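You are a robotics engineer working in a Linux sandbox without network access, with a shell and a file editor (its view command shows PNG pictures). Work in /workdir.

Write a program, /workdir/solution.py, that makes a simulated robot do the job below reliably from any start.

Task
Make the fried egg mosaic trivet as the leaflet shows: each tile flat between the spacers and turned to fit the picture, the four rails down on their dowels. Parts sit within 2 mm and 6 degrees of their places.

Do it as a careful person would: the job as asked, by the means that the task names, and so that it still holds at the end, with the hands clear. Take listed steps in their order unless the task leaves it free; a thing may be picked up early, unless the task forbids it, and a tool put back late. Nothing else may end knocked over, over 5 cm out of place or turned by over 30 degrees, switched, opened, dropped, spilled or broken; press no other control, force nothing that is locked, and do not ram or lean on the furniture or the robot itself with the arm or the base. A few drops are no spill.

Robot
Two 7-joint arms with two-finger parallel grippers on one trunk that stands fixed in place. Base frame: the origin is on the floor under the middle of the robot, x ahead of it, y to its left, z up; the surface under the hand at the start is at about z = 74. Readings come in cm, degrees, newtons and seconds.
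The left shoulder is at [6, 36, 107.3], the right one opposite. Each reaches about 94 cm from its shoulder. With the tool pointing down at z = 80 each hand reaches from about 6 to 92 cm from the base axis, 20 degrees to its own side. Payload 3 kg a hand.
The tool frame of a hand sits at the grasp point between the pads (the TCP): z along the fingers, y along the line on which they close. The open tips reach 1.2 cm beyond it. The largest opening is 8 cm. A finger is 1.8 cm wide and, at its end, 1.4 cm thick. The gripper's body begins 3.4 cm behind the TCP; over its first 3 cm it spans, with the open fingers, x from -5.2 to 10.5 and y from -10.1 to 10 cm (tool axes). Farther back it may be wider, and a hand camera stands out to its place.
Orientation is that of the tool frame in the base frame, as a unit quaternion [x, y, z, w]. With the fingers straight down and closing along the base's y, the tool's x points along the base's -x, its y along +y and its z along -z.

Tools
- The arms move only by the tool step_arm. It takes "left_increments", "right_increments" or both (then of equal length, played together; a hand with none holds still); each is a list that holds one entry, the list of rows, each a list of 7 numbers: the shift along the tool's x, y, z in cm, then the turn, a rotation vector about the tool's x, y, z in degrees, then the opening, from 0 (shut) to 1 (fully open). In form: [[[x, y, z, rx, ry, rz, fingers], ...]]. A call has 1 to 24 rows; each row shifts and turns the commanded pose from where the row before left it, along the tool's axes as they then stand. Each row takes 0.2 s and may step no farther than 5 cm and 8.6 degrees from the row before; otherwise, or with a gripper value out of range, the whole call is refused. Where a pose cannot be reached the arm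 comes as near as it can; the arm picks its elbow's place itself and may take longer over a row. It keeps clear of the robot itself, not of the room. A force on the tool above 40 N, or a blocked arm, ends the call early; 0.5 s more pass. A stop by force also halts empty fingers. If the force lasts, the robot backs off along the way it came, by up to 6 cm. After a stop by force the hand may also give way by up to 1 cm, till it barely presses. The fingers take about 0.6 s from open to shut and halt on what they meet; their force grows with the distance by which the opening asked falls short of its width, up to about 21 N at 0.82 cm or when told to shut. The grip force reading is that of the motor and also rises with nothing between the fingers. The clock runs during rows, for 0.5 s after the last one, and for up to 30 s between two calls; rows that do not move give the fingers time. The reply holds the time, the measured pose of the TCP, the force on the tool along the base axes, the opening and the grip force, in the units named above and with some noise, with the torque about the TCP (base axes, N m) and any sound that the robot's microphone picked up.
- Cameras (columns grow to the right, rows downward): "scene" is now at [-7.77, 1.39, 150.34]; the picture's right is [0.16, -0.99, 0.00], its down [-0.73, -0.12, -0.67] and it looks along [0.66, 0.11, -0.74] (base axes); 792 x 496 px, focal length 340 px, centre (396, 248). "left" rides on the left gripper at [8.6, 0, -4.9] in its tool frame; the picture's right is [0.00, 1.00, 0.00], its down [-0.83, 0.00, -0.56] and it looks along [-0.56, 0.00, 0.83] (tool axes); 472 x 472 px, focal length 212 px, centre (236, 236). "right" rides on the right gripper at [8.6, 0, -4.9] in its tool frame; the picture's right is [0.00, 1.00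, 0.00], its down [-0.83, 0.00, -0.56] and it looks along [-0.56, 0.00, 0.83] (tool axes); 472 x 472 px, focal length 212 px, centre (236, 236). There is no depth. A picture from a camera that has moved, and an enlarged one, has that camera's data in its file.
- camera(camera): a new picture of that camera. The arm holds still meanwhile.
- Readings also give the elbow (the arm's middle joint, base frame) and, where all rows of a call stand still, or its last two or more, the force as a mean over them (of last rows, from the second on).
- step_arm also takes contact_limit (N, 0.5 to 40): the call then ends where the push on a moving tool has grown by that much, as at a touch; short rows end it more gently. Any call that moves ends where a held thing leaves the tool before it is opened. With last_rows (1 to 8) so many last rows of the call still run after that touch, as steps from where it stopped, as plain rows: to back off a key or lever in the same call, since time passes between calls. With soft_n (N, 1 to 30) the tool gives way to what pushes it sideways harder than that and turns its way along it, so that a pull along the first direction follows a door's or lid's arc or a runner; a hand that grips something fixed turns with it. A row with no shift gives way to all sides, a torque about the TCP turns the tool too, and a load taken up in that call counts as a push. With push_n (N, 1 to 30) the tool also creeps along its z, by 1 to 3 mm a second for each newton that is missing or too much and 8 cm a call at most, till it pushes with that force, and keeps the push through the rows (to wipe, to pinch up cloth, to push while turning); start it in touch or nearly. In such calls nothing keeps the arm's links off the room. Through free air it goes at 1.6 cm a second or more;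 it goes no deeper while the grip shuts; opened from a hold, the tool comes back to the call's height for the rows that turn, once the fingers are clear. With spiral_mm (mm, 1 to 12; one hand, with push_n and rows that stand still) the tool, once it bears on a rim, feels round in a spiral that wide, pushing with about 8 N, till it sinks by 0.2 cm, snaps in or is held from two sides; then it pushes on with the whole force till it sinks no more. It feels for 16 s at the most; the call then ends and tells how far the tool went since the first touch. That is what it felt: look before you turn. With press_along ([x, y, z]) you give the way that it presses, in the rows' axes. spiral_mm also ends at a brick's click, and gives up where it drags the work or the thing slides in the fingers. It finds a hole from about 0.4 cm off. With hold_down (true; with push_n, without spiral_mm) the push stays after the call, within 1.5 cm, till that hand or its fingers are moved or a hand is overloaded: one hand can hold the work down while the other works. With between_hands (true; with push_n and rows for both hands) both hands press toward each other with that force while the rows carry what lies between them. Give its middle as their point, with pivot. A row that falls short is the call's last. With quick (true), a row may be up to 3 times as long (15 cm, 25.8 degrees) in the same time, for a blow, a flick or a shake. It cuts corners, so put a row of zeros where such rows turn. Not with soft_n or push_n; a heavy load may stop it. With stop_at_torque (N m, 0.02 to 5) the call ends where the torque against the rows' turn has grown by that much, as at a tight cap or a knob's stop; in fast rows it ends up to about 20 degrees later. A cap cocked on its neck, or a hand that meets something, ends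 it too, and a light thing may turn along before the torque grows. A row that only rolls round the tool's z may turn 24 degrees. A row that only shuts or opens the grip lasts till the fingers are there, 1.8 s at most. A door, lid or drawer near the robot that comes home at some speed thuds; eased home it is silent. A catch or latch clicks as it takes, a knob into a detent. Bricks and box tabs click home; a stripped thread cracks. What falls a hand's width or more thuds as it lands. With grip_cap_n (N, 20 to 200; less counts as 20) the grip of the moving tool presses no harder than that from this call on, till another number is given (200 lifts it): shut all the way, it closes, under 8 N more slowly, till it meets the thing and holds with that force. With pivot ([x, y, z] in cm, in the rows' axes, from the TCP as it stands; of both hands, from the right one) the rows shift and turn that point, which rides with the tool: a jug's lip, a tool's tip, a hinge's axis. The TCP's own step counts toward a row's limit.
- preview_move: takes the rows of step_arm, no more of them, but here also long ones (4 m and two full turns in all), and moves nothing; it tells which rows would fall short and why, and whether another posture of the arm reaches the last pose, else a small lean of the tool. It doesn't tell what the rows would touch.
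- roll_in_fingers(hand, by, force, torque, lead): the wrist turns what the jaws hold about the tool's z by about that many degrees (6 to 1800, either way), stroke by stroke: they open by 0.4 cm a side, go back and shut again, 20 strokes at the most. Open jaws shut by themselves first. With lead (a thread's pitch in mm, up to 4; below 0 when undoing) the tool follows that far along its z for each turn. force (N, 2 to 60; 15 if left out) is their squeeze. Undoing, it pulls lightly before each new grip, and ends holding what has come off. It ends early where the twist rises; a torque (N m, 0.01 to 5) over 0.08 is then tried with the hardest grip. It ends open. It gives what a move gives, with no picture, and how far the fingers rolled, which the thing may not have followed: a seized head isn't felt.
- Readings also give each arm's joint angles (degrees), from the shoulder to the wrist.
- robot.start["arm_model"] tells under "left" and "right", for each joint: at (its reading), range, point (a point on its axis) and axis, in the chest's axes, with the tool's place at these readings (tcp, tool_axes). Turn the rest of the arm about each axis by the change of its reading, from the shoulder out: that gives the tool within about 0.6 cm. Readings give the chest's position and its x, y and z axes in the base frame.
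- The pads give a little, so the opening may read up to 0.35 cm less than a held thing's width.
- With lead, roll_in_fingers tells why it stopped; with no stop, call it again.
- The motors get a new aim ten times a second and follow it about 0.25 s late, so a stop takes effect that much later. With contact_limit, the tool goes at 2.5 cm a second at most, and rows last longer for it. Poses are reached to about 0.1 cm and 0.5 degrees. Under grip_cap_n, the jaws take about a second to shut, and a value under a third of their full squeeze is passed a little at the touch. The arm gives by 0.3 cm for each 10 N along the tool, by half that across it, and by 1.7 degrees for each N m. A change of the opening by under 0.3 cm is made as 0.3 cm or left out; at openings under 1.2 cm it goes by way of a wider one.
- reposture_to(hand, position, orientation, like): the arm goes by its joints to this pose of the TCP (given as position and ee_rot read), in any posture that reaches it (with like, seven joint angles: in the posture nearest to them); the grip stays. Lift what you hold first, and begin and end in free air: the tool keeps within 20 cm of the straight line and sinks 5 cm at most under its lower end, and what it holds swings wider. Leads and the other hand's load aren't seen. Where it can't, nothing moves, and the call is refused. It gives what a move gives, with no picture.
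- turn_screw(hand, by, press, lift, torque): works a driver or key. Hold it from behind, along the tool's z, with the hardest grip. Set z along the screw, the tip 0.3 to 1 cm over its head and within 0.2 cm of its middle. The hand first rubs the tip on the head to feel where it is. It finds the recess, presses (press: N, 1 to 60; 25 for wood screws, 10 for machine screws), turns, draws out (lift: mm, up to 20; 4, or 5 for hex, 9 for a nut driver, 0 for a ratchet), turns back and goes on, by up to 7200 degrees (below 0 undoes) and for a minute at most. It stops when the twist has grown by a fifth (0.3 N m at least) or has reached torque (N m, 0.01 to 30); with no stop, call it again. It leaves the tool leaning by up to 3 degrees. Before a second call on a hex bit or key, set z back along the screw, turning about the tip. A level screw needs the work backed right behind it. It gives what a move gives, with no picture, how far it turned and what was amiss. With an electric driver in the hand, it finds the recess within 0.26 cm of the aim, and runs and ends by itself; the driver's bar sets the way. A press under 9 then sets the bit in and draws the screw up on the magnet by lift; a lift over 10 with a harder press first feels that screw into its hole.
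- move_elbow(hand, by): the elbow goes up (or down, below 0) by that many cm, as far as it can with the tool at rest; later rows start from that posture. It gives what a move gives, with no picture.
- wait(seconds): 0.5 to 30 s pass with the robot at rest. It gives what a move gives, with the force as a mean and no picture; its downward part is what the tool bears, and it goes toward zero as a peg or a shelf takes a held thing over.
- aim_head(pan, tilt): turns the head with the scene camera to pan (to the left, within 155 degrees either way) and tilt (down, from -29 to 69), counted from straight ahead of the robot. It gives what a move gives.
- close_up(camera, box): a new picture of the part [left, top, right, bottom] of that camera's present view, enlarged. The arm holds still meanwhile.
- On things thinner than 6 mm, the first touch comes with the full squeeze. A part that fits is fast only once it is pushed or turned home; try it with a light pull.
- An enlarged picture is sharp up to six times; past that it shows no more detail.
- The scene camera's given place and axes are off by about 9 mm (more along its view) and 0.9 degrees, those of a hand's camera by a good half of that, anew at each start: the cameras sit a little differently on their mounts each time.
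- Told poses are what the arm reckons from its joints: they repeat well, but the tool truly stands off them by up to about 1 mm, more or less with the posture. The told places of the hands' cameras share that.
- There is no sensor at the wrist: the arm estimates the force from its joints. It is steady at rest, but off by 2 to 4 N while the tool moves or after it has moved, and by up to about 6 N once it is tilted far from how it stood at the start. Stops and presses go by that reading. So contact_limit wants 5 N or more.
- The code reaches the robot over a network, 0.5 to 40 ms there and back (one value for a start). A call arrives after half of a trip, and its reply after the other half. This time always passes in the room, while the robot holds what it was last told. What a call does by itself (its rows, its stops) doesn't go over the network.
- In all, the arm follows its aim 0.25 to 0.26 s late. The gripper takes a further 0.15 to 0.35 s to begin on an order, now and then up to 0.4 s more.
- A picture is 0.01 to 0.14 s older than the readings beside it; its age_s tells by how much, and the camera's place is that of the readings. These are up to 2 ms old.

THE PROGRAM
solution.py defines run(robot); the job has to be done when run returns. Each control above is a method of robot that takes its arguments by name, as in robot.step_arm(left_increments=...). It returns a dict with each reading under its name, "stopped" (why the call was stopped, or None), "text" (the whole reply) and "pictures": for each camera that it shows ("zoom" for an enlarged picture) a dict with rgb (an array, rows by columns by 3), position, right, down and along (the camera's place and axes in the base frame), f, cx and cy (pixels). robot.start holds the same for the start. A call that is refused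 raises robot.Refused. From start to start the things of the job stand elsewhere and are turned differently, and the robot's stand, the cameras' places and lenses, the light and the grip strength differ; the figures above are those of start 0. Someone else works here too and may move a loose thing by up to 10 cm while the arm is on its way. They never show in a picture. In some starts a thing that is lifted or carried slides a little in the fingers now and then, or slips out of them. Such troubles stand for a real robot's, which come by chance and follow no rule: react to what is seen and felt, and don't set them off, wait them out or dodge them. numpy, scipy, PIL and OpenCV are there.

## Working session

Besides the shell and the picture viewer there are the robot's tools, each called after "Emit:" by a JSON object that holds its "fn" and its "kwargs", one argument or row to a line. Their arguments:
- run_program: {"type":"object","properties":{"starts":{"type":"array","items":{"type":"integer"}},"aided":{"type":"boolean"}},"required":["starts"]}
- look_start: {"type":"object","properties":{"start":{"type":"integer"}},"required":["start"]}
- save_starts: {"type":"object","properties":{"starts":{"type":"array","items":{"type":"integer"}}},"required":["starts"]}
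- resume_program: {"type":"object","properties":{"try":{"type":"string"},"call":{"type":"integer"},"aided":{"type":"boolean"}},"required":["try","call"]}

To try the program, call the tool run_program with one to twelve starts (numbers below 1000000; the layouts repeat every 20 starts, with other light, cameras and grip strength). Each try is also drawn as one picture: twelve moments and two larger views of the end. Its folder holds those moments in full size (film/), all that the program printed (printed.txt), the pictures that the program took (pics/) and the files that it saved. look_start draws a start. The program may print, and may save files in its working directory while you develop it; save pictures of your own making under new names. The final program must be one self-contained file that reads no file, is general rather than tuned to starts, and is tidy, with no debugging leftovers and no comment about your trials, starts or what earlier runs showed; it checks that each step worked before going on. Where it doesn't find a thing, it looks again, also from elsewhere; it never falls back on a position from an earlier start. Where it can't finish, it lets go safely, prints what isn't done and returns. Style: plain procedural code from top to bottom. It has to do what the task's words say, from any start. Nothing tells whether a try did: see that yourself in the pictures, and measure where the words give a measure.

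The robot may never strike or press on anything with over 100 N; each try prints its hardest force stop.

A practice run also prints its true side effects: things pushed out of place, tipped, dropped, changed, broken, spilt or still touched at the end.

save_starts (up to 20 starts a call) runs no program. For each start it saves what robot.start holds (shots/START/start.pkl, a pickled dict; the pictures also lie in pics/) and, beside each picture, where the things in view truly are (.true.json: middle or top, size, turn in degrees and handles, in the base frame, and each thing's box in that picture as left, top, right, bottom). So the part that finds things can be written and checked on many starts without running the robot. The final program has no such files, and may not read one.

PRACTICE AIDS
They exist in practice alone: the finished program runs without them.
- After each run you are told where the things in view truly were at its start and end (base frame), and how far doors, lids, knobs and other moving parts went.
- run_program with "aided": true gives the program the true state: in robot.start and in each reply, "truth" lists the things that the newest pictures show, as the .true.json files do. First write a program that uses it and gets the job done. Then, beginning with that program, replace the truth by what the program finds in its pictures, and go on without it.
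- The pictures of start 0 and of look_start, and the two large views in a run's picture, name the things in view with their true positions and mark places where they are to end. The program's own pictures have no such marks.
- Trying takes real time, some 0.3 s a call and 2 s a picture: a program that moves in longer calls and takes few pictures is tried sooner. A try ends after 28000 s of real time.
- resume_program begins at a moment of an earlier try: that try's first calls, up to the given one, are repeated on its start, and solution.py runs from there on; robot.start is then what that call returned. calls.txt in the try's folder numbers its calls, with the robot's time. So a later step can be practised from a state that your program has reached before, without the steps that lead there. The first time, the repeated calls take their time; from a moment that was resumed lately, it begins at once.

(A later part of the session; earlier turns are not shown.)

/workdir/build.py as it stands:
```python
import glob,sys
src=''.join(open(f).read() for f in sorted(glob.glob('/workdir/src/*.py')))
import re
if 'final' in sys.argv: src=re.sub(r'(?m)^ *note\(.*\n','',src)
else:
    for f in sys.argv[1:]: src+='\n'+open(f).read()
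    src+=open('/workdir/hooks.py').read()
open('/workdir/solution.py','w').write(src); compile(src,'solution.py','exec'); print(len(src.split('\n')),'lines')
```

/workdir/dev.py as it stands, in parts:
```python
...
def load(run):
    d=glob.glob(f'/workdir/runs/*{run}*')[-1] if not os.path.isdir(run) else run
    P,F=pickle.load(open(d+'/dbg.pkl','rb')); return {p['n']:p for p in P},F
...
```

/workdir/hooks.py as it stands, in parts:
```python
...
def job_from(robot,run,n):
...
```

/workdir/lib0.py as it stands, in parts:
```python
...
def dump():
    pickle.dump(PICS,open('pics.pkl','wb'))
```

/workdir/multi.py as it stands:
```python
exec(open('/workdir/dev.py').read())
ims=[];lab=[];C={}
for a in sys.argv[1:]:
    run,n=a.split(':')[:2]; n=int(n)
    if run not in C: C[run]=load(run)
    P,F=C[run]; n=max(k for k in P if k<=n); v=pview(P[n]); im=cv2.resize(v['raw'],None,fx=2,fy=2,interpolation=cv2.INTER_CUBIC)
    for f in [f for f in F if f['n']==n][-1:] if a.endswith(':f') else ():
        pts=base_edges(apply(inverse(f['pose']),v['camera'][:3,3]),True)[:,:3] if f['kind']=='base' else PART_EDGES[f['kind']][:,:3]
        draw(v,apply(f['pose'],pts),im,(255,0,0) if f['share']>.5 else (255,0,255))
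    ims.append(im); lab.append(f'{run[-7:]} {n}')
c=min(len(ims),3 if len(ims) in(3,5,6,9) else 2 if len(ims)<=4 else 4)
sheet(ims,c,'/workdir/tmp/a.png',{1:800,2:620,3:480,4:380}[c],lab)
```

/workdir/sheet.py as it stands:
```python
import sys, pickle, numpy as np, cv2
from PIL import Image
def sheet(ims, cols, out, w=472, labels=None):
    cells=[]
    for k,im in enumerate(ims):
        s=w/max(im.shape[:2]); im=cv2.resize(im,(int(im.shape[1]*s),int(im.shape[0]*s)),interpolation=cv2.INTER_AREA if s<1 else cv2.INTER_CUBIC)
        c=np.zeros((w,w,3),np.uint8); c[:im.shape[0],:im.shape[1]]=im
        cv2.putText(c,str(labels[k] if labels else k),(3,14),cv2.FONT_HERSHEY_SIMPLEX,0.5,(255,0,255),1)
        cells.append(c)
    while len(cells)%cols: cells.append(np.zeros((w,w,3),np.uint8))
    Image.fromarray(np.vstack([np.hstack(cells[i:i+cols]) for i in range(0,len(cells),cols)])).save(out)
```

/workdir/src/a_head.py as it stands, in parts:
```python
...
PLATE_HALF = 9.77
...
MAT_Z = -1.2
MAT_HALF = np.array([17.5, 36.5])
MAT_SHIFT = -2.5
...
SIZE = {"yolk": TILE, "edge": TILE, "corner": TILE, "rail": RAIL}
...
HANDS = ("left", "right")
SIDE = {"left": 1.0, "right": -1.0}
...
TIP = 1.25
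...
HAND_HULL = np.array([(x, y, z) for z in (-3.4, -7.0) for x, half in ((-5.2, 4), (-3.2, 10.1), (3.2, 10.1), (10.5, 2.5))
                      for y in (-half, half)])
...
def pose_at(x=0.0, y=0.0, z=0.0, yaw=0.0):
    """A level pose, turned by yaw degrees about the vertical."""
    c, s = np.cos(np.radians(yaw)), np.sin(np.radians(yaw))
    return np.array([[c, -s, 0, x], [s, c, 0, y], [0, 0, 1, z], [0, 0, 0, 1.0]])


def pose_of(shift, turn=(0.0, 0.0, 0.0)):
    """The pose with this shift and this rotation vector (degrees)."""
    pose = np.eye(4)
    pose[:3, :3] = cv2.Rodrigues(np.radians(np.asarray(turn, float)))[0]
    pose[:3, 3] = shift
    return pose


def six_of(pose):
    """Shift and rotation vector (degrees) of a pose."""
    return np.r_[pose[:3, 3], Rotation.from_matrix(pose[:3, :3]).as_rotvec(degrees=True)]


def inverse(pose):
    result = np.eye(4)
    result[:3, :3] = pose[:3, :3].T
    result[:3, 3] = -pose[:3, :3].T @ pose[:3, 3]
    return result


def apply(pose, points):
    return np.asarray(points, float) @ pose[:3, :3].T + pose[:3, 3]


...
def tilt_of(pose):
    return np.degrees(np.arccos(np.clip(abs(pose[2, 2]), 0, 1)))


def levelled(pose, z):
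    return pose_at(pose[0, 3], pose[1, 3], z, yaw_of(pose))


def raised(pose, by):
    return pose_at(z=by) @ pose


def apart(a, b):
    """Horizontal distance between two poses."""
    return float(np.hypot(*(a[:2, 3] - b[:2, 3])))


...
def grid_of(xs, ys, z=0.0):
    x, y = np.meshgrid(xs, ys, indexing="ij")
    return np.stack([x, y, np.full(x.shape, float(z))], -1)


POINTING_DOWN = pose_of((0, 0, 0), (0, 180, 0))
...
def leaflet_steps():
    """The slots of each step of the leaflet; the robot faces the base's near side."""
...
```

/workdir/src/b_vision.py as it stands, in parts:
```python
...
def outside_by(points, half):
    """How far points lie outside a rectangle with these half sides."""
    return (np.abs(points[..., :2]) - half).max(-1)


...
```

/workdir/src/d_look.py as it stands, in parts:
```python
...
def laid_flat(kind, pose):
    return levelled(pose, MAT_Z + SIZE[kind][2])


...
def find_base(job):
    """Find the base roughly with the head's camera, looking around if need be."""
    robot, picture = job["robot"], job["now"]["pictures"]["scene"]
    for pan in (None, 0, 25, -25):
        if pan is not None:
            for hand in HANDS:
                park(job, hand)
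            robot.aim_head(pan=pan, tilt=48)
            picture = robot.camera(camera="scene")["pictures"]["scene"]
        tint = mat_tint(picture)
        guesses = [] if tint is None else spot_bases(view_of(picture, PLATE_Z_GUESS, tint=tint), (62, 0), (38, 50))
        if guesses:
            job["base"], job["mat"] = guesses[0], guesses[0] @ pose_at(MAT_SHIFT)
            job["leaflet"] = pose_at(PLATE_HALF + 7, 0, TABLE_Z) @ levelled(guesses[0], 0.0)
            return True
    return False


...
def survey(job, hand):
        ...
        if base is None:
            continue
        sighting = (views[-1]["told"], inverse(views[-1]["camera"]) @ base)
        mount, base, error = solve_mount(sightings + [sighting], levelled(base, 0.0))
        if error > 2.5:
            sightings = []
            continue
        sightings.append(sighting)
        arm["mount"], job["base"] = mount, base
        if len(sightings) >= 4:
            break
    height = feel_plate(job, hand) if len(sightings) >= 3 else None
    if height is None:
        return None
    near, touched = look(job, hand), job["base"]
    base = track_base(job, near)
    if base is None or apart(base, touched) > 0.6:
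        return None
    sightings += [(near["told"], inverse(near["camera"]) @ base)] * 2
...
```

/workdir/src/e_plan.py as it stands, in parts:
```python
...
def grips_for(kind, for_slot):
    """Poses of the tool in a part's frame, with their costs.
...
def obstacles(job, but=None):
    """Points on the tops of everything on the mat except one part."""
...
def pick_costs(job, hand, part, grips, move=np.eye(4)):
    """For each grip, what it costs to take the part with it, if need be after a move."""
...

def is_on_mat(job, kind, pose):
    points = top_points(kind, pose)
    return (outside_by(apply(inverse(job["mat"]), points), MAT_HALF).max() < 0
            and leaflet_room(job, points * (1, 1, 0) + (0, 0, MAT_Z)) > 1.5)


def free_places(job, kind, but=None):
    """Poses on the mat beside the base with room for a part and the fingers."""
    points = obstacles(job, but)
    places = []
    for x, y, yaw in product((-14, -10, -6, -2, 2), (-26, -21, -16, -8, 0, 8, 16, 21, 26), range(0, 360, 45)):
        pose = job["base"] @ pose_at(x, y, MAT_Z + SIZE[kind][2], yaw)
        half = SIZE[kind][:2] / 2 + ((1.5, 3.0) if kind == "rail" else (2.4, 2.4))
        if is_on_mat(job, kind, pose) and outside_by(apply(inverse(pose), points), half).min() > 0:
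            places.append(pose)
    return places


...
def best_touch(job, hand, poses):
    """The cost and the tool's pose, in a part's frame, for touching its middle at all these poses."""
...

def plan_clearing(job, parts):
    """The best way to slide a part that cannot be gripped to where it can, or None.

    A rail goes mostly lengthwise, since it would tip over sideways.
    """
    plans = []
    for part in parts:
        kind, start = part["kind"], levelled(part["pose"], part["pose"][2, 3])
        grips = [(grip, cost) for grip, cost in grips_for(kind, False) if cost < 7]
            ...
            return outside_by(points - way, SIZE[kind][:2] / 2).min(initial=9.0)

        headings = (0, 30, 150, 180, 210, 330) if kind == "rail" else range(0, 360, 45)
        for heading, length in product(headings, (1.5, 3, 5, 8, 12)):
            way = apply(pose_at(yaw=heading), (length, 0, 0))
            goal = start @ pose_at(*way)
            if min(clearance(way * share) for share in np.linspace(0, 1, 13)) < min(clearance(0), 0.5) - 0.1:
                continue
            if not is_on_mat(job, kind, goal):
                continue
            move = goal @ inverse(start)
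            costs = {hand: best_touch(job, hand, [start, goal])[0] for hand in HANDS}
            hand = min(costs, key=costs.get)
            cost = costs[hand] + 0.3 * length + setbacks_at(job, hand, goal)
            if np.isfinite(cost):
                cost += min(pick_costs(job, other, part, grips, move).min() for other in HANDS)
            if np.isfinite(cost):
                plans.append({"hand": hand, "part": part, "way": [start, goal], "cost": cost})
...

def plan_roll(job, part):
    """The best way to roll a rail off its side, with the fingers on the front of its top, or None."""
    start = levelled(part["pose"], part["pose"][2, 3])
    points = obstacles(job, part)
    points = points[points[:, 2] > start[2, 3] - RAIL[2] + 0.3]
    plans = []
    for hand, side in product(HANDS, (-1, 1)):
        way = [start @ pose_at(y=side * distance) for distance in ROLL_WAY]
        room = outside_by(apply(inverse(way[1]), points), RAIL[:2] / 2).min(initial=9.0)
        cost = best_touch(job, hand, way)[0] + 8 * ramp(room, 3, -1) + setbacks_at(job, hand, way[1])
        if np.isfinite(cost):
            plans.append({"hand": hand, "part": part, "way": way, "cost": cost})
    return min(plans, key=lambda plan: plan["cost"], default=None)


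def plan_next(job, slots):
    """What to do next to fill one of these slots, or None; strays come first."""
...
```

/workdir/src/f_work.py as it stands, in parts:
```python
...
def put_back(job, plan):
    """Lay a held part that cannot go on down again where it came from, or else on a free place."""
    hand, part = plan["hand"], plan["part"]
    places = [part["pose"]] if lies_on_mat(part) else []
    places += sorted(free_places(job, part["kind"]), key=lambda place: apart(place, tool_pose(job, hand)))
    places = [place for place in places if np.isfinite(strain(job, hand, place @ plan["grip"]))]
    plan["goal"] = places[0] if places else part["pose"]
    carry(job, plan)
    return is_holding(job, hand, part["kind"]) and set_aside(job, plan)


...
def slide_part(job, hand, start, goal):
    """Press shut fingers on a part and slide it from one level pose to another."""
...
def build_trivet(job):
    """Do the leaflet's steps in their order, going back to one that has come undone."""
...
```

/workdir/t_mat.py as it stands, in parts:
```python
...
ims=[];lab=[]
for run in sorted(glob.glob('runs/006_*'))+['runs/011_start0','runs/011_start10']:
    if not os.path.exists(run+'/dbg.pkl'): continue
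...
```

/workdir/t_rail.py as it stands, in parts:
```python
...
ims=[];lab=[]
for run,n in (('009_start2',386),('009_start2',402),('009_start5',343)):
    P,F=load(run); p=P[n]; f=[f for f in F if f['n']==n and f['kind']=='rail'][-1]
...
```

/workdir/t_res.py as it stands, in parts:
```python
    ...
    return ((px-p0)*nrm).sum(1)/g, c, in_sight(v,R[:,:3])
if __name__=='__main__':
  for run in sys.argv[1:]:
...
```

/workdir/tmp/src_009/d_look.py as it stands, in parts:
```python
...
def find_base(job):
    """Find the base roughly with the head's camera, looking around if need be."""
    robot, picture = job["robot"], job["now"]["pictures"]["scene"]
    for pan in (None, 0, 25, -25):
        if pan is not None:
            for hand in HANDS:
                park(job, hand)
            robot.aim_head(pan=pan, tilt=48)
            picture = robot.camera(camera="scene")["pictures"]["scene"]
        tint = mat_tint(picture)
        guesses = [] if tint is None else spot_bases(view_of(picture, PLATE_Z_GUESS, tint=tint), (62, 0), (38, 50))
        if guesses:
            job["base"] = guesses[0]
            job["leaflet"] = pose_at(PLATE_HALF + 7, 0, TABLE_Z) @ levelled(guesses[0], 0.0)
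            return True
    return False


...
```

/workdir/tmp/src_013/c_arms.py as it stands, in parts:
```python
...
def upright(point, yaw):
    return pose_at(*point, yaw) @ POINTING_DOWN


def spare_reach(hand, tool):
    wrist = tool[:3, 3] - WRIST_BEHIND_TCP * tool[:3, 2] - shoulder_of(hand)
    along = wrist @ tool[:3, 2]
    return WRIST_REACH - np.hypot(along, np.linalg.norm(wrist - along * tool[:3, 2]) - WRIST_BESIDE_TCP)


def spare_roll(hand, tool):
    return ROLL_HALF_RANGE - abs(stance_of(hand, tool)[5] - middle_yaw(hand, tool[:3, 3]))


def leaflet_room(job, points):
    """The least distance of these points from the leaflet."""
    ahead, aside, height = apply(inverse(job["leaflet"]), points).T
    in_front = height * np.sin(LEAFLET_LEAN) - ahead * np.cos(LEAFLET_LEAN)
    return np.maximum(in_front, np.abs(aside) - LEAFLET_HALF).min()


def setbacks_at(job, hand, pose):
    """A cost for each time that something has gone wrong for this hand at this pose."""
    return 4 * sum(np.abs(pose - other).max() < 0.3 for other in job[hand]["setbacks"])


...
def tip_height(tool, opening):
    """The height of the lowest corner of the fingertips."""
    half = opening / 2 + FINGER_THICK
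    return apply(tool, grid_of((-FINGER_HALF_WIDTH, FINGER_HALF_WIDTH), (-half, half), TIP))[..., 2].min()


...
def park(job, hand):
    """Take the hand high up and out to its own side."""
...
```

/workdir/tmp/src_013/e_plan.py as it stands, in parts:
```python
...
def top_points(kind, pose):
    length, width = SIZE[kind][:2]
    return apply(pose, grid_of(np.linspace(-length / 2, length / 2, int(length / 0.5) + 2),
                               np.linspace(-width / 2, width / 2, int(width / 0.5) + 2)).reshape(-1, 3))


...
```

```bash
cd /workdir && cat > t_hem.py <<'E'
from dev import *
P,F=load('020_start19')
ns=sorted(P)
job={"now":{}, "steps": leaflet_steps(), "loose": []}
for n in ns:
    p=P[n]
    job[p['hand']]=dict(p['arm'],setbacks=[]); job['base']=p['base']; job['leaflet']=p['leaflet']; job['loose']=p['loose']; filled=p['filled']
job['mat']=P[ns[0]]['base']@pose_at(MAT_SHIFT)
for st in job['steps']:
    for s in st: s['filled']=s['name'] in filled
def tool_pose(job,hand): return upright((42,40*SIDE[hand],28),0)
def is_reachable(*a): return True
def make_way_for(*a): pass
print(ns[-3:],six_of(job['base']),six_of(job['mat']),six_of(job['leaflet']))
for p in job['loose']: print(p['kind'],six_of(p['pose']),six_of(inverse(job['base'])@p['pose']), is_on_mat(job,p['kind'],p['pose']))
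for n in ns[:8]: print(n,six_of(P[n]['base']))
slots=[s for st in job['steps'] for s in st if not s['filled']]
print([s['name'] for s in slots])
print(plan_next(job,slots))
job['mat']=pose_at(3)@job['mat']
r=plan_next(job,slots); print(r and (r['hand'],r['cost'],[six_of(w) for w in r['way']]))
E
python t_hem.py; cat runs/020_start19/log.txt | head -20 | cut -c1-220; ls runs/020_start19
```

```text
[440, 444, 448] [58.57116188 15.78093621  0.          0.          0.          3.3169637 ] [53.30342616 11.06916011  0.          0.          0.          3.        ] [80.50290466 11.48686596 -1.4         0.          0.         -6.        ]
4 [55.8 11.2  0.   0.   0.   3. ]
6 [57.34650215 12.88724076  0.          0.          0.          3.22208429]
8 [57.41244836 12.87937559  0.          0.          0.          3.17047282]
10 [57.47990244 12.49543481  0.          0.          0.          3.11786263]
15 [57.72134037 12.85647531  0.          0.          0.          3.10281778]
17 [57.72134037 12.85647531  0.          0.          0.          3.10281778]
19 [58.05968086 15.85026623  0.          0.          0.          3.72314191]
21 [57.93856369 15.96806249  0.          0.          0.          3.59615964]
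['left rail']
None
None
   0    0.0 find_base r=True base=[55.80 11.20 0.00 0.00 0.00 3.00]
  13   18.5 STOP why=in row 13 (right hand): the force on the tool changed by as much as at=[55.83 10.73 77.58] F=[2.70 1.30 1.90] w=0.00
  15   22.7 survey hand=right n=None mount=[0.03 0.27 0.13 0.02 -0.33 -0.08] z=76.00 base=[57.72 12.86 0.00 0.00 0.00 3.10]
  26   38.9 STOP why=in row 18 (right hand): the force on the tool changed by as much as at=[56.55 13.69 77.19] F=[1.30 0.80 2.50] w=0.00
  28   44.1 survey hand=right n=4 mount=[0.04 0.25 0.15 0.02 -0.34 -0.04] z=75.94 base=[58.42 15.83 0.00 0.00 0.00 3.55]
  41   63.7 STOP why=in row 14 (left hand): the force on the tool changed by as much as  at=[56.41 17.52 77.26] F=[0.40 1.30 1.10] w=0.00
  43   68.0 survey hand=left n=4 mount=[0.25 -0.12 -0.39 -0.65 -0.21 -0.02] z=76.01 base=[58.50 15.74 0.00 0.00 0.00 3.43]
  43   68.0 get_ready r=True leaflet=[80.50 11.49 -1.40 0.00 0.00 -6.00] kinds=cccceeeeeeeerrrryyyy
  44   68.0 plan_direct hand=left to=far left yolk tile part=[50.64 35.38] grip=[0.00 0.00 0.77 0.00 -0.00 0.00] cost=0.56
  46   79.0 sight_part r=[-0.06 -0.05 0.02 0.00 -0.02 -0.16]
  54   88.4 sight_held ok=(True, True) held=([0.12 -0.02 -0.05 0.49 -0.41 -0.97], 0.95) base=([-0.00 0.00 0.01 -0.01 -0.02 -0.00], 0.76)
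  56   89.3 STOP why=in row 18 (left hand): the force on the tool changed by as much as  at=[60.29 17.85 77.74] F=[0.70 -0.60 0.80] w=3.48
  56   93.4 down kind=yolk depth=0.42 left=0.01 miss=[-0.04 0.01 -0.01 0.00 -0.12 -0.03]
  61   96.5 slot name=far left yolk tile off=[0.02 0.02 -0.04 0.02 0.17 0.86] share=1.00 face=1.00
  62   96.5 plan_direct hand=left to=near left yolk tile part=[65.67 36.14] grip=[0.00 0.00 0.77 0.00 -0.00 90.00] cost=0.57
  64   98.5 sight_part r=[-0.05 -0.07 -0.00 0.01 -0.01 0.51]
  72  110.6 sight_held ok=(True, True) held=([-0.07 -0.20 0.09 0.47 -0.18 0.71], 0.90) base=([0.00 0.00 0.01 0.01 -0.01 0.01], 0.60)
  74  111.5 STOP why=in row 17 (left hand): the force on the tool changed by as much as  at=[56.11 17.67 77.62] F=[0.80 1.40 1.70] w=3.48
  74  115.4 down kind=yolk depth=0.57 left=0.04 miss=[-0.06 -0.01 -0.04 0.00 0.00 0.20]
  79  118.5 slot name=near left yolk tile off=[0.04 -0.01 -0.06 -0.14 -0.13 -0.83] share=1.00 face=1.00
calls.txt
dbg.pkl
film
film.png
log.txt
pics
printed.txt
solution.py
```

```bash
cd /workdir && sed -i 's/^for n in ns:$/for n in [n for n in ns if n<=425]:/' t_hem.py && python t_hem.py; tail -30 runs/020_start19/log.txt | cut -c1-200
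```

```text
[440, 444, 448] [58.53932718 15.76095092  0.          0.          0.          3.34396877] [53.30342616 11.06916011  0.          0.          0.          3.        ] [80.50290466 11.48686596 -1.4         0.          0.         -6.        ]
rail [70.89789209 13.40843749  0.0986742   0.00131633 -0.00551015 92.6698559 ] [12.20030014 -3.0693847   0.0986742   0.00114572 -0.00550164 89.32588713] False
4 [55.8 11.2  0.   0.   0.   3. ]
6 [57.34650215 12.88724076  0.          0.          0.          3.22208429]
8 [57.41244836 12.87937559  0.          0.          0.          3.17047282]
10 [57.47990244 12.49543481  0.          0.          0.          3.11786263]
15 [57.72134037 12.85647531  0.          0.          0.          3.10281778]
17 [57.72134037 12.85647531  0.          0.          0.          3.10281778]
19 [58.05968086 15.85026623  0.          0.          0.          3.72314191]
21 [57.93856369 15.96806249  0.          0.          0.          3.59615964]
['far rail', 'left rail']
 399  521.2 STOP why=in row 15 (right hand): the force on the tool changed by as much as at=[59.89 6.86 78.51] F=[1.20 -0.40 0.20] w=0.00
 399  524.8 pressed height=0.02 touched=True
 406  537.1 plan_direct hand=left to=far rail part=[54.13 44.11] grip=[0.00 0.00 0.55 0.00 -0.00 0.00] cost=1.88
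 408  539.5 sight_part r=[0.02 0.00 0.04 -0.00 0.03 0.05]
 415  549.3 sight_held ok=(True, True) held=([-0.10 0.05 -0.12 -0.29 0.00 -0.09], 0.92) base=([-0.02 -0.06 -0.03 -0.36 0.01 0.20], 0.37)
 417  550.4 STOP why=in row 16 (left hand): the force on the tool changed by as much as  at=[67.40 17.00 78.16] F=[0.70 0.60 0.60] w=1.42
 417  554.2 down kind=rail depth=0.58 left=0.18 miss=[0.02 -0.04 -0.18 -0.00 0.00 0.11]
 421  557.6 slot name=far rail off=[-0.01 -0.05 -0.13 -0.70 0.06 -0.01] share=0.91 face=1.00
 424  561.4 STOP why=in row 17 (left hand): the force on the tool changed by as much as  at=[67.45 17.09 78.56] F=[0.10 1.40 1.70] w=0.00
 424  565.2 pressed height=-0.01 touched=True
 425  566.4 plan_direct r=None
 425  566.4 plan_relay r=None
 425  566.4 plan_rescue r=None
 425  566.4 plan_clearing r=None
 432  579.6 search_mat kind=rail missing=0
 432  579.6 plan_direct r=None
 432  579.6 plan_relay r=None
 432  579.6 plan_rescue r=None
 432  579.6 plan_clearing r=None
 440  595.7 search_mat kind=rail missing=0
 440  595.7 plan_direct r=None
 440  595.7 plan_relay r=None
 440  595.7 plan_rescue r=None
 440  595.7 plan_clearing r=None
 448  614.8 search_mat kind=rail missing=0
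 448  614.8 plan_direct r=None
 448  614.8 plan_relay r=None
 448  614.8 plan_rescue r=None
 448  614.8 plan_clearing r=None
 450  623.5 end real=781.83Traceback (most recent call last):
  File "/workdir/t_hem.py", line 19, in <module>
    print(plan_next(job,slots))
          ~~~~~~~~~^^^^^^^^^^^
  File "<string>", line 1415, in plan_next
  File "<string>", line 1260, in plan_direct
  File "<string>", line 1225, in pick_costs
  File "<string>", line 735, in tool_pose
KeyError: 'left_ee_rot'
```

```bash
cd /workdir && python multi.py 020_start19:4 020_start19:6 020_start19:8 020_start19:408 020_start19:432 020_start19:444
```

```text
(no output)
```

View /workdir/tmp/a.png

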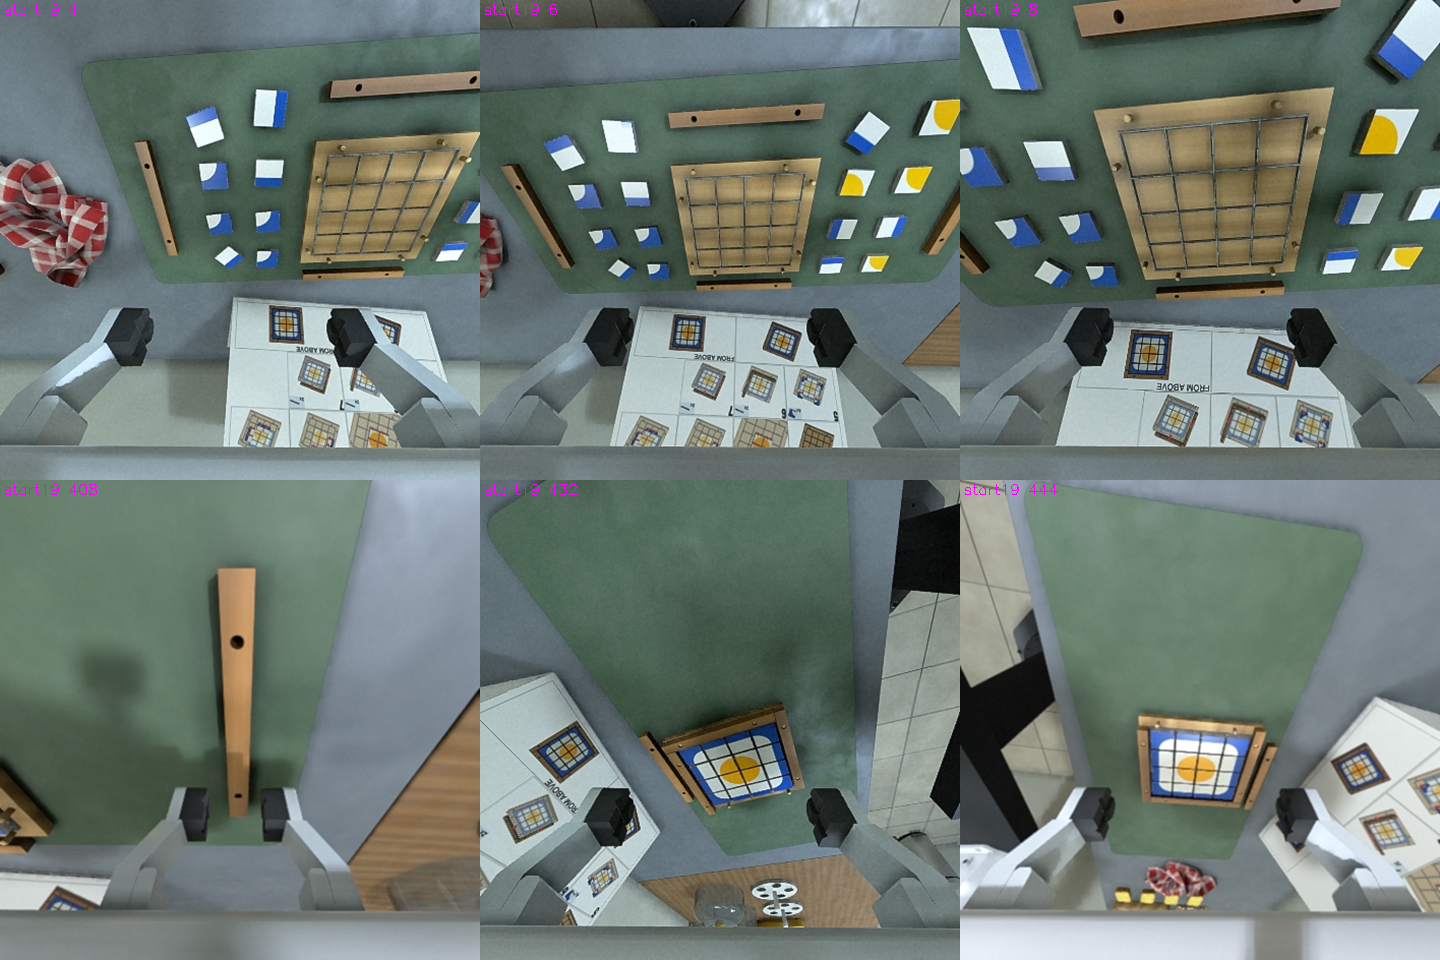

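```bash
cd /workdir && cp -r src tmp/src_020 && python - <<'E'
import re
def sub(f,a,b):
    s=open(f).read(); assert s.count(a)==1,(f,a,s.count(a)); open(f,'w').write(s.replace(a,b))
sub('src/d_look.py','''            job["base"], job["mat"] = guesses[0], guesses[0] @ pose_at(MAT_SHIFT)
''','''            job["base"] = guesses[0]
''')
sub('src/d_look.py','''        arm["mount"], job["base"] = mount, base
''','''        arm["mount"], job["base"] = mount, base
        job.setdefault("mat", base @ pose_at(MAT_SHIFT))
''')
sub('src/e_plan.py','''def is_on_mat(job, kind, pose):
    points = top_points(kind, pose)
    return (outside_by(apply(inverse(job["mat"]), points), MAT_HALF).max() < 0
            and leaflet_room(job, points * (1, 1, 0) + (0, 0, MAT_Z)) > 1.5)
''','''def overhang(job, kind, pose):
    """How far a part reaches beyond the mat or into a margin before the leaflet."""
    points = top_points(kind, pose)
    return max(0.0, outside_by(apply(inverse(job["mat"]), points), MAT_HALF).max(),
               1.5 - leaflet_room(job, points * (1, 1, 0) + (0, 0, MAT_Z)))
''')
sub('src/e_plan.py','''        if is_on_mat(job, kind, pose) and outside_by''','''        if not overhang(job, kind, pose) and outside_by''')
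sub('src/e_plan.py','''            if not is_on_mat(job, kind, goal):
''','''            if overhang(job, kind, goal) > overhang(job, kind, start) + 0.5:
''')
E
cat > t_plan.py <<'E'
import dev
from dev import *
import copy, random
RUNS={0:'011_start0',10:'011_start10',1:'013_start1',13:'013_start13',4:'013_start4',9:'013_start9',2:'009_start2',5:'009_start5',3:'018_start3',6:'018_start6',7:'018_start7',14:'018_start14',**{k:f'019_start{k}' for k in (8,11,12,15,16,17,18,19)}}
def layouts():
    if os.path.exists('tmp/layouts.pkl'): return pickle.load(open('tmp/layouts.pkl','rb'))
    L={}
    for s,r in RUNS.items():
        P,F=load('/workdir/runs/'+r); ns=sorted(P)
        p=next((P[n] for n in ns if len(P[n]['loose'])>=20),None)
        if p is None: print('no full',s,max(len(P[n]['loose']) for n in ns)); continue
        L[s]=dict(base=P[ns[2]]['base'],loose=[dict(kind=q['kind'],pose=q['pose']) for q in p['loose']],leaflet=p['leaflet'])
    pickle.dump(L,open('tmp/layouts.pkl','wb')); return L
dev.tool_pose=lambda job,hand: job[hand].get('tool',upright((42,40*SIDE[hand],28),0))
dev.is_reachable=lambda *a: True
dev.make_way_for=lambda *a: None
def gap(a,ha,b,hb):
    pa=apply(a,grid_of(np.linspace(-ha[0],ha[0],20),np.linspace(-ha[1],ha[1],20)).reshape(-1,3))
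    pb=apply(b,grid_of(np.linspace(-hb[0],hb[0],20),np.linspace(-hb[1],hb[1],20)).reshape(-1,3))
    return min(outside_by(apply(inverse(b),pa),np.array(hb)).min(),outside_by(apply(inverse(a),pb),np.array(ha)).min())
def make(L,rng,mode):
    job=dict(steps=leaflet_steps(),loose=copy.deepcopy(L['loose']),base=L['base'].copy(),leaflet=L['leaflet'],mat=L['base']@pose_at(MAT_SHIFT))
    for h in HANDS: job[h]=dict(setbacks=[])
    H=[PLATE_HALF]*2; what=''
    for _ in range(400 if mode else 0):
        d=rng.uniform(2.5,10); a=rng.uniform(0,360); mv=apply(pose_at(yaw=a),(d,0,0))
        if mode=='base':
            new=pose_at(*mv)@job['base']@pose_at(yaw=rng.uniform(-3,3))
            if all(gap(new,H,p['pose'],SIZE[p['kind']][:2]/2)>0.2 for p in job['loose']): job['base']=new; what=f'base {mv[:2].round(1)}'; break
        else:
            c=[p for p in job['loose'] if (p['kind']=='rail')==(mode=='rail')]; p=c[rng.integers(len(c))]
            new=pose_at(*mv)@p['pose']@pose_at(yaw=rng.uniform(-8,8)); h=SIZE[p['kind']][:2]/2
            if gap(job['base'],H,new,h)>0.2 and all(gap(new,h,q['pose'],SIZE[q['kind']][:2]/2)>0.2 for q in job['loose'] if q is not p) and dev.overhang(job,p['kind'],new)<2.5 and leaflet_room(job,top_points(p['kind'],new))>1:
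                p['pose']=new; what=f"{p['kind']} to {six_of(inverse(job['base'])@new)[[0,1,5]].round(1)}"; break
    return job,what
def simulate(job,only_rails=False):
    out=''
    for step in job['steps']:
        if only_rails and step[0]['kind']!='rail':
            for s in step: s['filled']=True
            job['loose']=[p for p in job['loose'] if p['kind']=='rail']; continue
        for _ in range(20):
            slots=[s for s in step if not s['filled']]
            if not slots: break
            plan=dev.plan_next(job,slots)
            if plan is None: return out+' FAIL '+slots[0]['name'],False
            if 'way' in plan: plan['part']['pose']=plan['way'][1]; out+=f"C({plan['cost']:.0f})"
            elif plan['slot'] is None: plan['part']['pose']=laid_flat(plan['part']['kind'],plan['goal']); out+=f"R({plan['cost']:.0f})"
            else:
                plan['slot']['filled']=True; job['loose']=[p for p in job['loose'] if p is not plan['part']]; out+='.' if plan['cost']<7 else f"d({plan['cost']:.0f})"
        else: return out+' LOOP',False
    return out,True
if __name__=='__main__':
    LL=layouts(); mode=sys.argv[1]; N=int(sys.argv[2]); bad=0; tot=0; fails=[]
    for s,L in sorted(LL.items()):
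        for k in range(N):
            rng=np.random.default_rng(s*100+k)
            job,what=make(L,rng,'' if mode=='none' else mode.replace('R',''))
            t=time.time(); out,ok=simulate(job,mode in('baseR','rail')); tot+=1; bad+=not ok
            if not ok: fails.append(job)
            if not ok or 'C' in out or mode=='none': print(s,k,what,out,f'{time.time()-t:.0f}s',flush=True)
    print(bad,'of',tot); pickle.dump(fails,open(f'tmp/fails_{mode}.pkl','wb'))
E
timeout 550 python t_plan.py none 1
```

```text
no full 10 19
no full 1 19
0 0  ...............R(7)....R(21). 2s
2 0  ...................d(8) 3s
3 0  ...................d(9) 3s
4 0  ...........R(7)...R(6).R(17)...R(4).R(18). 5s
5 0  .................... 1s
6 0  ...................R(12). 3s
7 0  ...................d(8) 3s
8 0  .................... 1s
9 0  ...............R(6)....R(15). 3s
11 0  .................... 1s
12 0  .................... 1s
13 0  ...............R(8)....R(20). 2s
14 0  ...............R(6)....C(14). 3s
15 0  ...................R(14). 3s
16 0  ...................d(10) 4s
17 0  .................... 1s
18 0  ...................d(10) 3s
19 0  .................... 1s
0 of 18
```

```bash
cd /workdir && (timeout 570 python t_plan.py baseR 8 > tmp/baseR.txt &) ; timeout 560 python t_plan.py rail 10 > tmp/rail.txt; sleep 5; cat tmp/baseR.txt tmp/rail.txt | cut -c1-150
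```

```text
0 0 base [ 1.  -2.4] ... FAIL far rail 1s
0 5 base [-3.1  2.5] ..R(16).C(2). 5s
0 7 base [ 1.1 -2.3] ... FAIL far rail 1s
2 0 base [-3.4 -1.7] ...C(2). 4s
2 1 base [-3.5 -1. ] ...C(2). 5s
2 3 base [-3.   0.4] ...C(2). 4s
2 4 base [0.6 2.7] ...C(6). 4s
2 5 base [-3.4  1.9] ...C(2). 4s
2 6 base [-3.3  0.3] ...C(2). 4s
2 7 base [-3.4 -0.6] ...C(2). 5s
3 0 base [-2.2  1.3] ..d(9)C(2). 7s
3 2 base [-2.3  1.7] ..d(9)C(2). 7s
3 3 base [ 2.9 -1.5] ...C(7). 3s
3 5 base [-3.  2.] ..d(9)C(2). 7s
3 7 base [-2.2 -1.5] ..d(9)C(2). 6s
4 0 base [-4.2 -0. ] ..R(12).C(2). 5s
4 2 base [-4.  -0.2] ..R(12).C(2). 5s
4 3 base [0.6 2.5] ..R(4).C(32)R(17). 5s
4 5 base [-3.7 -1.2] ..R(12).C(2). 5s
5 0 base [-3.1  1.4] ...C(2). 5s
5 4 base [-3.8 -0.1] ...C(2). 4s
5 6 base [-3.4 -0.8] ...C(2). 5s
6 0 base [-2.8  0.8] ..R(10).C(2). 7s
6 1 base [1.5 2.9] ...C(9)d(9) 5s
6 2 base [-3.8  0. ] ..R(10).C(2). 7s
6 3 base [-2.9  2.7] ..R(10).C(2). 6s
6 4 base [1.9 2.2] ...C(9)d(9) 6s
6 5 base [-3.8 -1. ] ..R(10).C(2). 6s
7 3 base [-3.7  0.8] ..d(8)C(2). 6s
8 1 base [-3.  -0.7] ...C(3). 5s
8 3 base [ 2.3 -1. ] ...C(5). 5s
8 4 base [-3.2  0.9] ...C(3). 5s
8 5 base [2.1 1.6] ...C(6). 5s
8 6 base [-3.1  2.2] ...C(3). 5s
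9 1 base [-3.4  1. ] ..R(12).C(2). 7s
9 3 base [ 1.3 -2.2] ...C(21)R(16). 3s
11 1 base [-3.4 -0. ] ...C(2). 4s
11 2 base [-3.7 -2.6] ...C(2). 4s
11 3 base [ 1.3 -2.7] ...C(2). 4s
12 0 base [2.4 1.5] ...C(5). 4s
12 1 base [-3.1 -1.4] ...C(2). 5s
12 5 base [ 1.4 -3.2] ...C(5)R(8). 7s
12 6 base [-2.8 -2.9] ...C(2). 5s
12 7 base [-3.4  2.3] ...C(2). 4s
13 1 base [ 1.7 -2.2] ...C(29)d(15) 2s
13 2 base [-3.9 -2.5] ..R(13).C(3). 6s
13 3 base [-4.  -2.2] ..R(13).C(3). 6s
13 4 base [ 1.4 -2.4] ...C(29)d(13) 2s
13 5 base [-3.6  1.6] ..R(13).C(3). 6s
13 6 base [0.4 3.1] ...C(29)d(11) 2s
14 4 base [-4.  -0.6] ..d(10)C(2). 5s
0 5 rail to [15.8  0.7 92.5] ... FAIL far rail 1s
6 6 rail to [-11.6   1.1  87.2] ..R(10).C(2). 7s
9 3 rail to [-11.2  -1.4  91.6] ..R(13).C(3). 7s
9 9 rail to [-11.7  -2.6  86.9] ..R(13).C(2). 6s
14 0 rail to [-16.5  -4.1  86.4] ...C(14). 3s
14 1 rail to [ 4.9 34.3  4.2] ...C(14). 3s
14 2 rail to [-8.1 33.7 -3.9] ...C(14). 3s
14 3 rail to [-12.3   4.   89.1] ..R(8).C(14). 5s
14 4 rail to [-6.8 30.6 -5.8] ...C(14). 3s
14 5 rail to [ -3.1 -36.    2.3] ...C(14). 3s
14 6 rail to [ -4.8 -33.4  -5.4] ...C(14). 3s
14 7 rail to [  5.6 -28.5   0.3] ...C(14). 3s
14 8 rail to [ 0.8 27.4 -7.7] ...C(14). 3s
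15 6 rail to [-12.1  -0.6  88.5] ..R(12).C(2). 8s
1 of 180
```

```bash
cd /workdir && sleep 120; tail -32 tmp/baseR.txt | cut -c1-100; cat > t_f.py <<'E'
from t_plan import *
for job in pickle.load(open(f'tmp/fails_{sys.argv[1]}.pkl','rb')):
    part=job['loose'][0]; print('base',six_of(job['base']).round(1),'leaflet',six_of(job['leaflet']).round(1),'part',six_of(part['pose']).round(1), 'leaflet room',leaflet_room(job,top_points('rail',part['pose'])).round(1))
    for hand in HANDS:
        for yaw,pitch in product(range(0,360,90),(0,-10,10,-20,20)):
            touch = pose_at(yaw=yaw) @ pose_of((0, 0, 0), (0, pitch, 0)) @ pose_at(z=TIP) @ POINTING_DOWN
            touch = raised(touch, -tip_height(touch, 0.0)); tool=part['pose']@touch; hull=apply(tool,HAND_HULL)
            v=(spare_reach(hand,tool),spare_roll(hand,tool)-tilt_of(tool),leaflet_room(job,hull),hull[:,2].min())
            if v[2]>-1.5: print('  ',hand,yaw,pitch,np.round(v,1))
E
python t_f.py rail
```

```text
8 6 base [-3.1  2.2] ...C(3). 5s
9 1 base [-3.4  1. ] ..R(12).C(2). 7s
9 3 base [ 1.3 -2.2] ...C(21)R(16). 3s
11 1 base [-3.4 -0. ] ...C(2). 4s
11 2 base [-3.7 -2.6] ...C(2). 4s
11 3 base [ 1.3 -2.7] ...C(2). 4s
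12 0 base [2.4 1.5] ...C(5). 4s
12 1 base [-3.1 -1.4] ...C(2). 5s
12 5 base [ 1.4 -3.2] ...C(5)R(8). 7s
12 6 base [-2.8 -2.9] ...C(2). 5s
12 7 base [-3.4  2.3] ...C(2). 4s
13 1 base [ 1.7 -2.2] ...C(29)d(15) 2s
13 2 base [-3.9 -2.5] ..R(13).C(3). 6s
13 3 base [-4.  -2.2] ..R(13).C(3). 6s
13 4 base [ 1.4 -2.4] ...C(29)d(13) 2s
13 5 base [-3.6  1.6] ..R(13).C(3). 6s
13 6 base [0.4 3.1] ...C(29)d(11) 2s
14 4 base [-4.  -0.6] ..d(10)C(2). 5s
15 4 base [2.  2.9] ...C(7)d(8) 5s
15 7 base [0.9 3.2] ...C(7). 4s
16 0 base [-3.9  2.2] ..d(10)C(3). 6s
17 1 base [-3.4 -1.5] ...C(2). 4s
17 3 base [-2.8  0.7] ...C(2). 5s
17 4 base [ 2.2 -2.1] ...C(6). 3s
17 5 base [-3.7  0.8] ...C(2). 4s
17 6 base [ 1.3 -2.2] ...C(5). 3s
17 7 base [2.  2.4] ...C(7)d(12) 5s
18 1 base [1.9 2.8] ...C(10)R(11). 5s
18 6 base [1.7 2.7] ...C(10)R(11). 5s
18 7 base [ 1.6 -2.8] ...C(10)R(10). 5s
19 2 base [-2.7  1.8] ...C(2). 4s
2 of 144
base [69.4  3.1  0.   0.   0.  -0.8] leaflet [89.8 -3.9 -1.4  0.   0.   9. ] part [85.3  3.5  0.1 -0.   0.  91.7] leaflet room 2.0
   left 90 20 [ 0.3 33.1  0.4  3. ]
   left 270 0 [-5.5 95.   1.   4.8]
   left 270 -10 [-2.4 84.9  2.3  3. ]
   left 270 10 [-8.9 85.1 -0.   3.9]
   left 270 -20 [ 0.3 74.9  3.6  1.2]
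   left 270 20 [-12.6  75.2  -1.    3. ]
   right 90 20 [-2.6 33.9  0.4  3. ]
   right 270 0 [-8.4 94.2  1.   4.8]
   right 270 -10 [-5.3 84.1  2.3  3. ]
   right 270 10 [-11.8  84.3  -0.    3.9]
   right 270 -20 [-2.6 74.1  3.6  1.2]
   right 270 20 [-15.5  74.3  -1.    3. ]
```

```bash
cd /workdir && python t_f.py baseR
```

```text
base [70.4  0.6  0.   0.   0.   1.6] leaflet [89.8 -3.9 -1.4  0.   0.   9. ] part [82.5  2.7  0.1 -0.   0.  89.3] leaflet room 4.1
   left 0 0 [-3.3  6.2 -0.7  4.8]
   left 0 -10 [-4.9 -3.9 -0.3  3. ]
   left 0 10 [-2.1 -3.7 -1.1  3.9]
   left 0 -20 [ -6.6 -14.   -0.1   1.2]
   left 0 20 [ -1.1 -13.5  -1.5   3. ]
   left 90 0 [-3.3 51.8 -1.   4.8]
   left 90 10 [-0.2 41.8  0.8  3.9]
   left 90 20 [ 2.4 31.9  2.7  3. ]
   left 180 0 [ -3.3 141.8  -0.7   4.8]
   left 180 -10 [ -2.1 131.6  -1.1   3. ]
   left 180 10 [ -4.9 132.   -0.3   3.9]
   left 180 -20 [ -1.1 121.5  -1.5   1.2]
   left 180 20 [ -6.6 122.1  -0.1   3. ]
   left 270 0 [-3.3 96.2  3.3  4.8]
   left 270 -10 [-0.2 86.1  4.6  3. ]
   left 270 10 [-6.8 86.3  2.3  3.9]
   left 270 -20 [ 2.4 76.1  5.9  1.2]
   left 270 20 [-10.5  76.3   1.4   3. ]
   right 0 0 [ -5.6 146.5  -0.7   4.8]
   right 0 -10 [ -4.1 136.4  -0.3   3. ]
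   right 0 10 [ -7.4 136.6  -1.1   3.9]
   right 0 -20 [ -2.8 126.3  -0.1   1.2]
   right 0 20 [ -9.4 126.8  -1.5   3. ]
   right 90 0 [-5.6 56.5 -1.   4.8]
   right 90 10 [-2.6 46.6  0.8  3.9]
   right 90 20 [-0.  36.7  2.7  3. ]
   right 180 0 [-5.6  1.4 -0.7  4.8]
   right 180 -10 [-7.4 -8.7 -1.1  3. ]
   right 180 10 [-4.1 -8.4 -0.3  3.9]
   right 180 -20 [ -9.4 -18.8  -1.5   1.2]
   right 180 20 [ -2.8 -18.3  -0.1   3. ]
   right 270 0 [-5.6 91.4  3.3  4.8]
   right 270 -10 [-2.6 81.4  4.6  3. ]
   right 270 10 [-9.  81.5  2.3  3.9]
   right 270 -20 [-0.  71.3  5.9  1.2]
   right 270 20 [-12.5  71.6   1.4   3. ]
base [70.5  0.8  0.   0.   0.   0.9] leaflet [89.8 -3.9 -1.4  0.   0.   9. ] part [82.5  2.7  0.1 -0.   0.  89.3] leaflet room 4.1
   left 0 0 [-3.3  6.2 -0.7  4.8]
   left 0 -10 [-4.9 -3.9 -0.3  3. ]
   left 0 10 [-2.1 -3.7 -1.1  3.9]
   left 0 -20 [ -6.6 -14.   -0.1   1.2]
   left 0 20 [ -1.1 -13.5  -1.5   3. ]
   left 90 0 [-3.3 51.8 -1.   4.8]
   left 90 10 [-0.2 41.8  0.8  3.9]
   left 90 20 [ 2.4 31.9  2.7  3. ]
   left 180 0 [ -3.3 141.8  -0.7   4.8]
   left 180 -10 [ -2.1 131.6  -1.1   3. ]
   left 180 10 [ -4.9 132.   -0.3   3.9]
   left 180 -20 [ -1.1 121.5  -1.5   1.2]
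   left 180 20 [ -6.6 122.1  -0.1   3. ]
   left 270 0 [-3.3 96.2  3.3  4.8]
   left 270 -10 [-0.2 86.1  4.6  3. ]
   left 270 10 [-6.8 86.3  2.3  3.9]
   left 270 -20 [ 2.4 76.1  5.9  1.2]
   left 270 20 [-10.5  76.3   1.4   3. ]
   right 0 0 [ -5.6 146.5  -0.7   4.8]
   right 0 -10 [ -4.1 136.4  -0.3   3. ]
   right 0 10 [ -7.4 136.6  -1.1   3.9]
   right 0 -20 [ -2.8 126.3  -0.1   1.2]
   right 0 20 [ -9.4 126.8  -1.5   3. ]
   right 90 0 [-5.6 56.5 -1.   4.8]
   right 90 10 [-2.6 46.6  0.8  3.9]
   right 90 20 [-0.  36.7  2.7  3. ]
   right 180 0 [-5.6  1.4 -0.7  4.8]
   right 180 -10 [-7.4 -8.7 -1.1  3. ]
   right 180 10 [-4.1 -8.4 -0.3  3.9]
   right 180 -20 [ -9.4 -18.8  -1.5   1.2]
   right 180 20 [ -2.8 -18.3  -0.1   3. ]
   right 270 0 [-5.6 91.4  3.3  4.8]
   right 270 -10 [-2.6 81.4  4.6  3. ]
   right 270 10 [-9.  81.5  2.3  3.9]
   right 270 -20 [-0.  71.3  5.9  1.2]
   right 270 20 [-12.5  71.6   1.4   3. ]
```

```bash
cd /workdir && python - <<'E'
def sub(f,a,b):
    s=open(f).read(); assert s.count(a)==1,(f,a,s.count(a)); open(f,'w').write(s.replace(a,b))
s=open('src/e_plan.py').read()
i=s.index('def plan_clearing'); j=s.index('def plan_roll')
new='''def slides_for(job, part):
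    """The level poses to which a part can be slid without meeting anything.

    A rail goes mostly lengthwise, since it would tip over sideways.
    """
    kind, start = part["kind"], levelled(part["pose"], part["pose"][2, 3])
    points = obstacles(job, part)
    points = apply(inverse(start), points[points[:, 2] > start[2, 3] - SIZE[kind][2] + 0.4])

    def clearance(way):
        return outside_by(points - way, SIZE[kind][:2] / 2).min(initial=9.0)

    goals = []
    headings = (0, 30, 150, 180, 210, 330) if kind == "rail" else range(0, 360, 45)
    for heading, length in product(headings, (1.5, 3, 5, 8, 12)):
        way = apply(pose_at(yaw=heading), (length, 0, 0))
        goal, tightest = start @ pose_at(*way), min(clearance(way * n / 12) for n in range(13))
        stays_on_mat = overhang(job, kind, goal) < overhang(job, kind, start) + 0.5
        if stays_on_mat and tightest > min(clearance(0), 0.5) - 0.1:
            goals.append(goal)
    return goals


def plan_clearing(job, parts):
    """The best way to slide a part that cannot be gripped to where it can, or None."""
    plans = []
    for part in parts:
        kind, start = part["kind"], levelled(part["pose"], part["pose"][2, 3])
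        grips = [(grip, cost) for grip, cost in grips_for(kind, False) if cost < 7]
        for goal in slides_for(job, part):
            later = min(pick_costs(job, hand, part, grips, goal @ inverse(start)).min() for hand in HANDS)
            leading_end = np.sign((inverse(start) @ goal)[0, 3])
            for hand, lead in product(HANDS, (0, 4, 7.5) if kind == "rail" else (0,)):
                way = [pose @ pose_at(lead * leading_end) for pose in (start, goal)]
                cost = (best_touch(job, hand, way)[0] + 0.3 * (apart(start, goal) + lead)
                        + setbacks_at(job, hand, goal) + later)
                if np.isfinite(cost):
                    plans.append({"hand": hand, "part": part, "way": way, "goal": goal, "cost": cost})
    return min(plans, key=lambda plan: plan["cost"], default=None)


'''
open('src/e_plan.py','w').write(s[:i]+new+s[j:])
sub('src/e_plan.py','''plans.append({"hand": hand, "part": part, "way": way, "cost": cost})''','''plans.append({"hand": hand, "part": part, "way": way, "goal": way[1], "cost": cost})''')
sub('src/f_work.py','''    hand, part = plan["hand"], plan["part"]
    make_way_for(job, hand)
    start, goal = plan["way"]
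    slide_part(job, hand, start, goal)
''','''    hand, part, goal = plan["hand"], plan["part"], plan["goal"]
    make_way_for(job, hand)
    slide_part(job, hand, *plan["way"])
''')
sub('t_plan.py',"plan['part']['pose']=plan['way'][1]","plan['part']['pose']=plan['goal']")
E
cat > t_f2.py <<'E'
from t_plan import *
for m in sys.argv[1:]:
  for job in pickle.load(open(f'tmp/fails_{m}.pkl','rb')):
    t=time.time(); r=dev.plan_clearing(job,job['loose']); print(r and (r['hand'],r['cost'],[six_of(w).round(1) for w in r['way']]),time.time()-t)
    print(simulate(job))
E
python t_f2.py baseR rail
```

```text
('right', np.float64(31.959309351720563), [array([82.5, -1.3,  0.1,  0. ,  0. , 89.3]), array([ 82.3, -13.3,   0.1,   0. ,   0. ,  89.3])]) 0.5536148548126221
('C(32)d(19)', True)
('right', np.float64(31.959309351720563), [array([82.5, -1.3,  0.1,  0. ,  0. , 89.3]), array([ 82.3, -13.3,   0.1,   0. ,   0. ,  89.3])]) 0.5623793601989746
('C(32)d(19)', True)
None 0.5932400226593018
(' FAIL far rail', False)
```

```bash
cd /workdir && cat exp.py; cat exp.txt; sed -n '420,428p' runs/020_start19/calls.txt | cut -c1-150; (timeout 1500 python t_plan.py tile 8 > tmp/tile.txt 2>&1 &)
```

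```text
def experiment(robot):
    run_, n, kind, hand = open('/workdir/exp.txt').read().split(); n=int(n)
    job=job_from(robot,run_,n)
    P,F=_pk.load(open(f'/workdir/runs/{run_}/dbg.pkl','rb'))
    last=[p for p in P if p['n']<=n][-1]
    near=min([p for p in job['loose'] if p['kind']==kind],key=lambda p:apart(p['pose'],last['tool']))
    job['loose']=[p for p in job['loose'] if p is not near and lies_on_mat(p)]
    step=[st for st in job['steps'] if not all(s['filled'] for s in st)][0]
    find_stray(job,hand,kind,tool_pose(job,hand)[:2,3])
    print(do_step(job,step)); review(job)
    for hand in HANDS: park(job,hand)
013_start13 171 edge left
420 557.6 s step_arm
421 557.6 s camera
422 559.5 s step_arm
423 561.4 s step_arm
424 565.2 s step_arm
425 566.4 s step_arm
426 570.1 s step_arm
427 572.2 s step_arm
428 572.2 s camera
```

```bash
cd /workdir && cat > exp2.py <<'E'
def experiment(robot):
    run_, n, kind, hand = open('/workdir/exp.txt').read().split(); n=int(n)
    job=job_from(robot,run_,n)
    P,F=_pk.load(open(f'/workdir/runs/{run_}/dbg.pkl','rb'))
    job['mat']=P[1]['base']@pose_at(MAT_SHIFT)
    for st in job['steps']:
        for s in st:
            if s['name']=='far rail': s['filled']=True
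    build_trivet(job)
    for hand in HANDS: park(job,hand)
    print([s['name'] for st in job['steps'] for s in st if not s['filled']])
E
echo "020_start19 425 rail left" > exp.txt; python build.py exp2.py
```

```text
1900 lines
```

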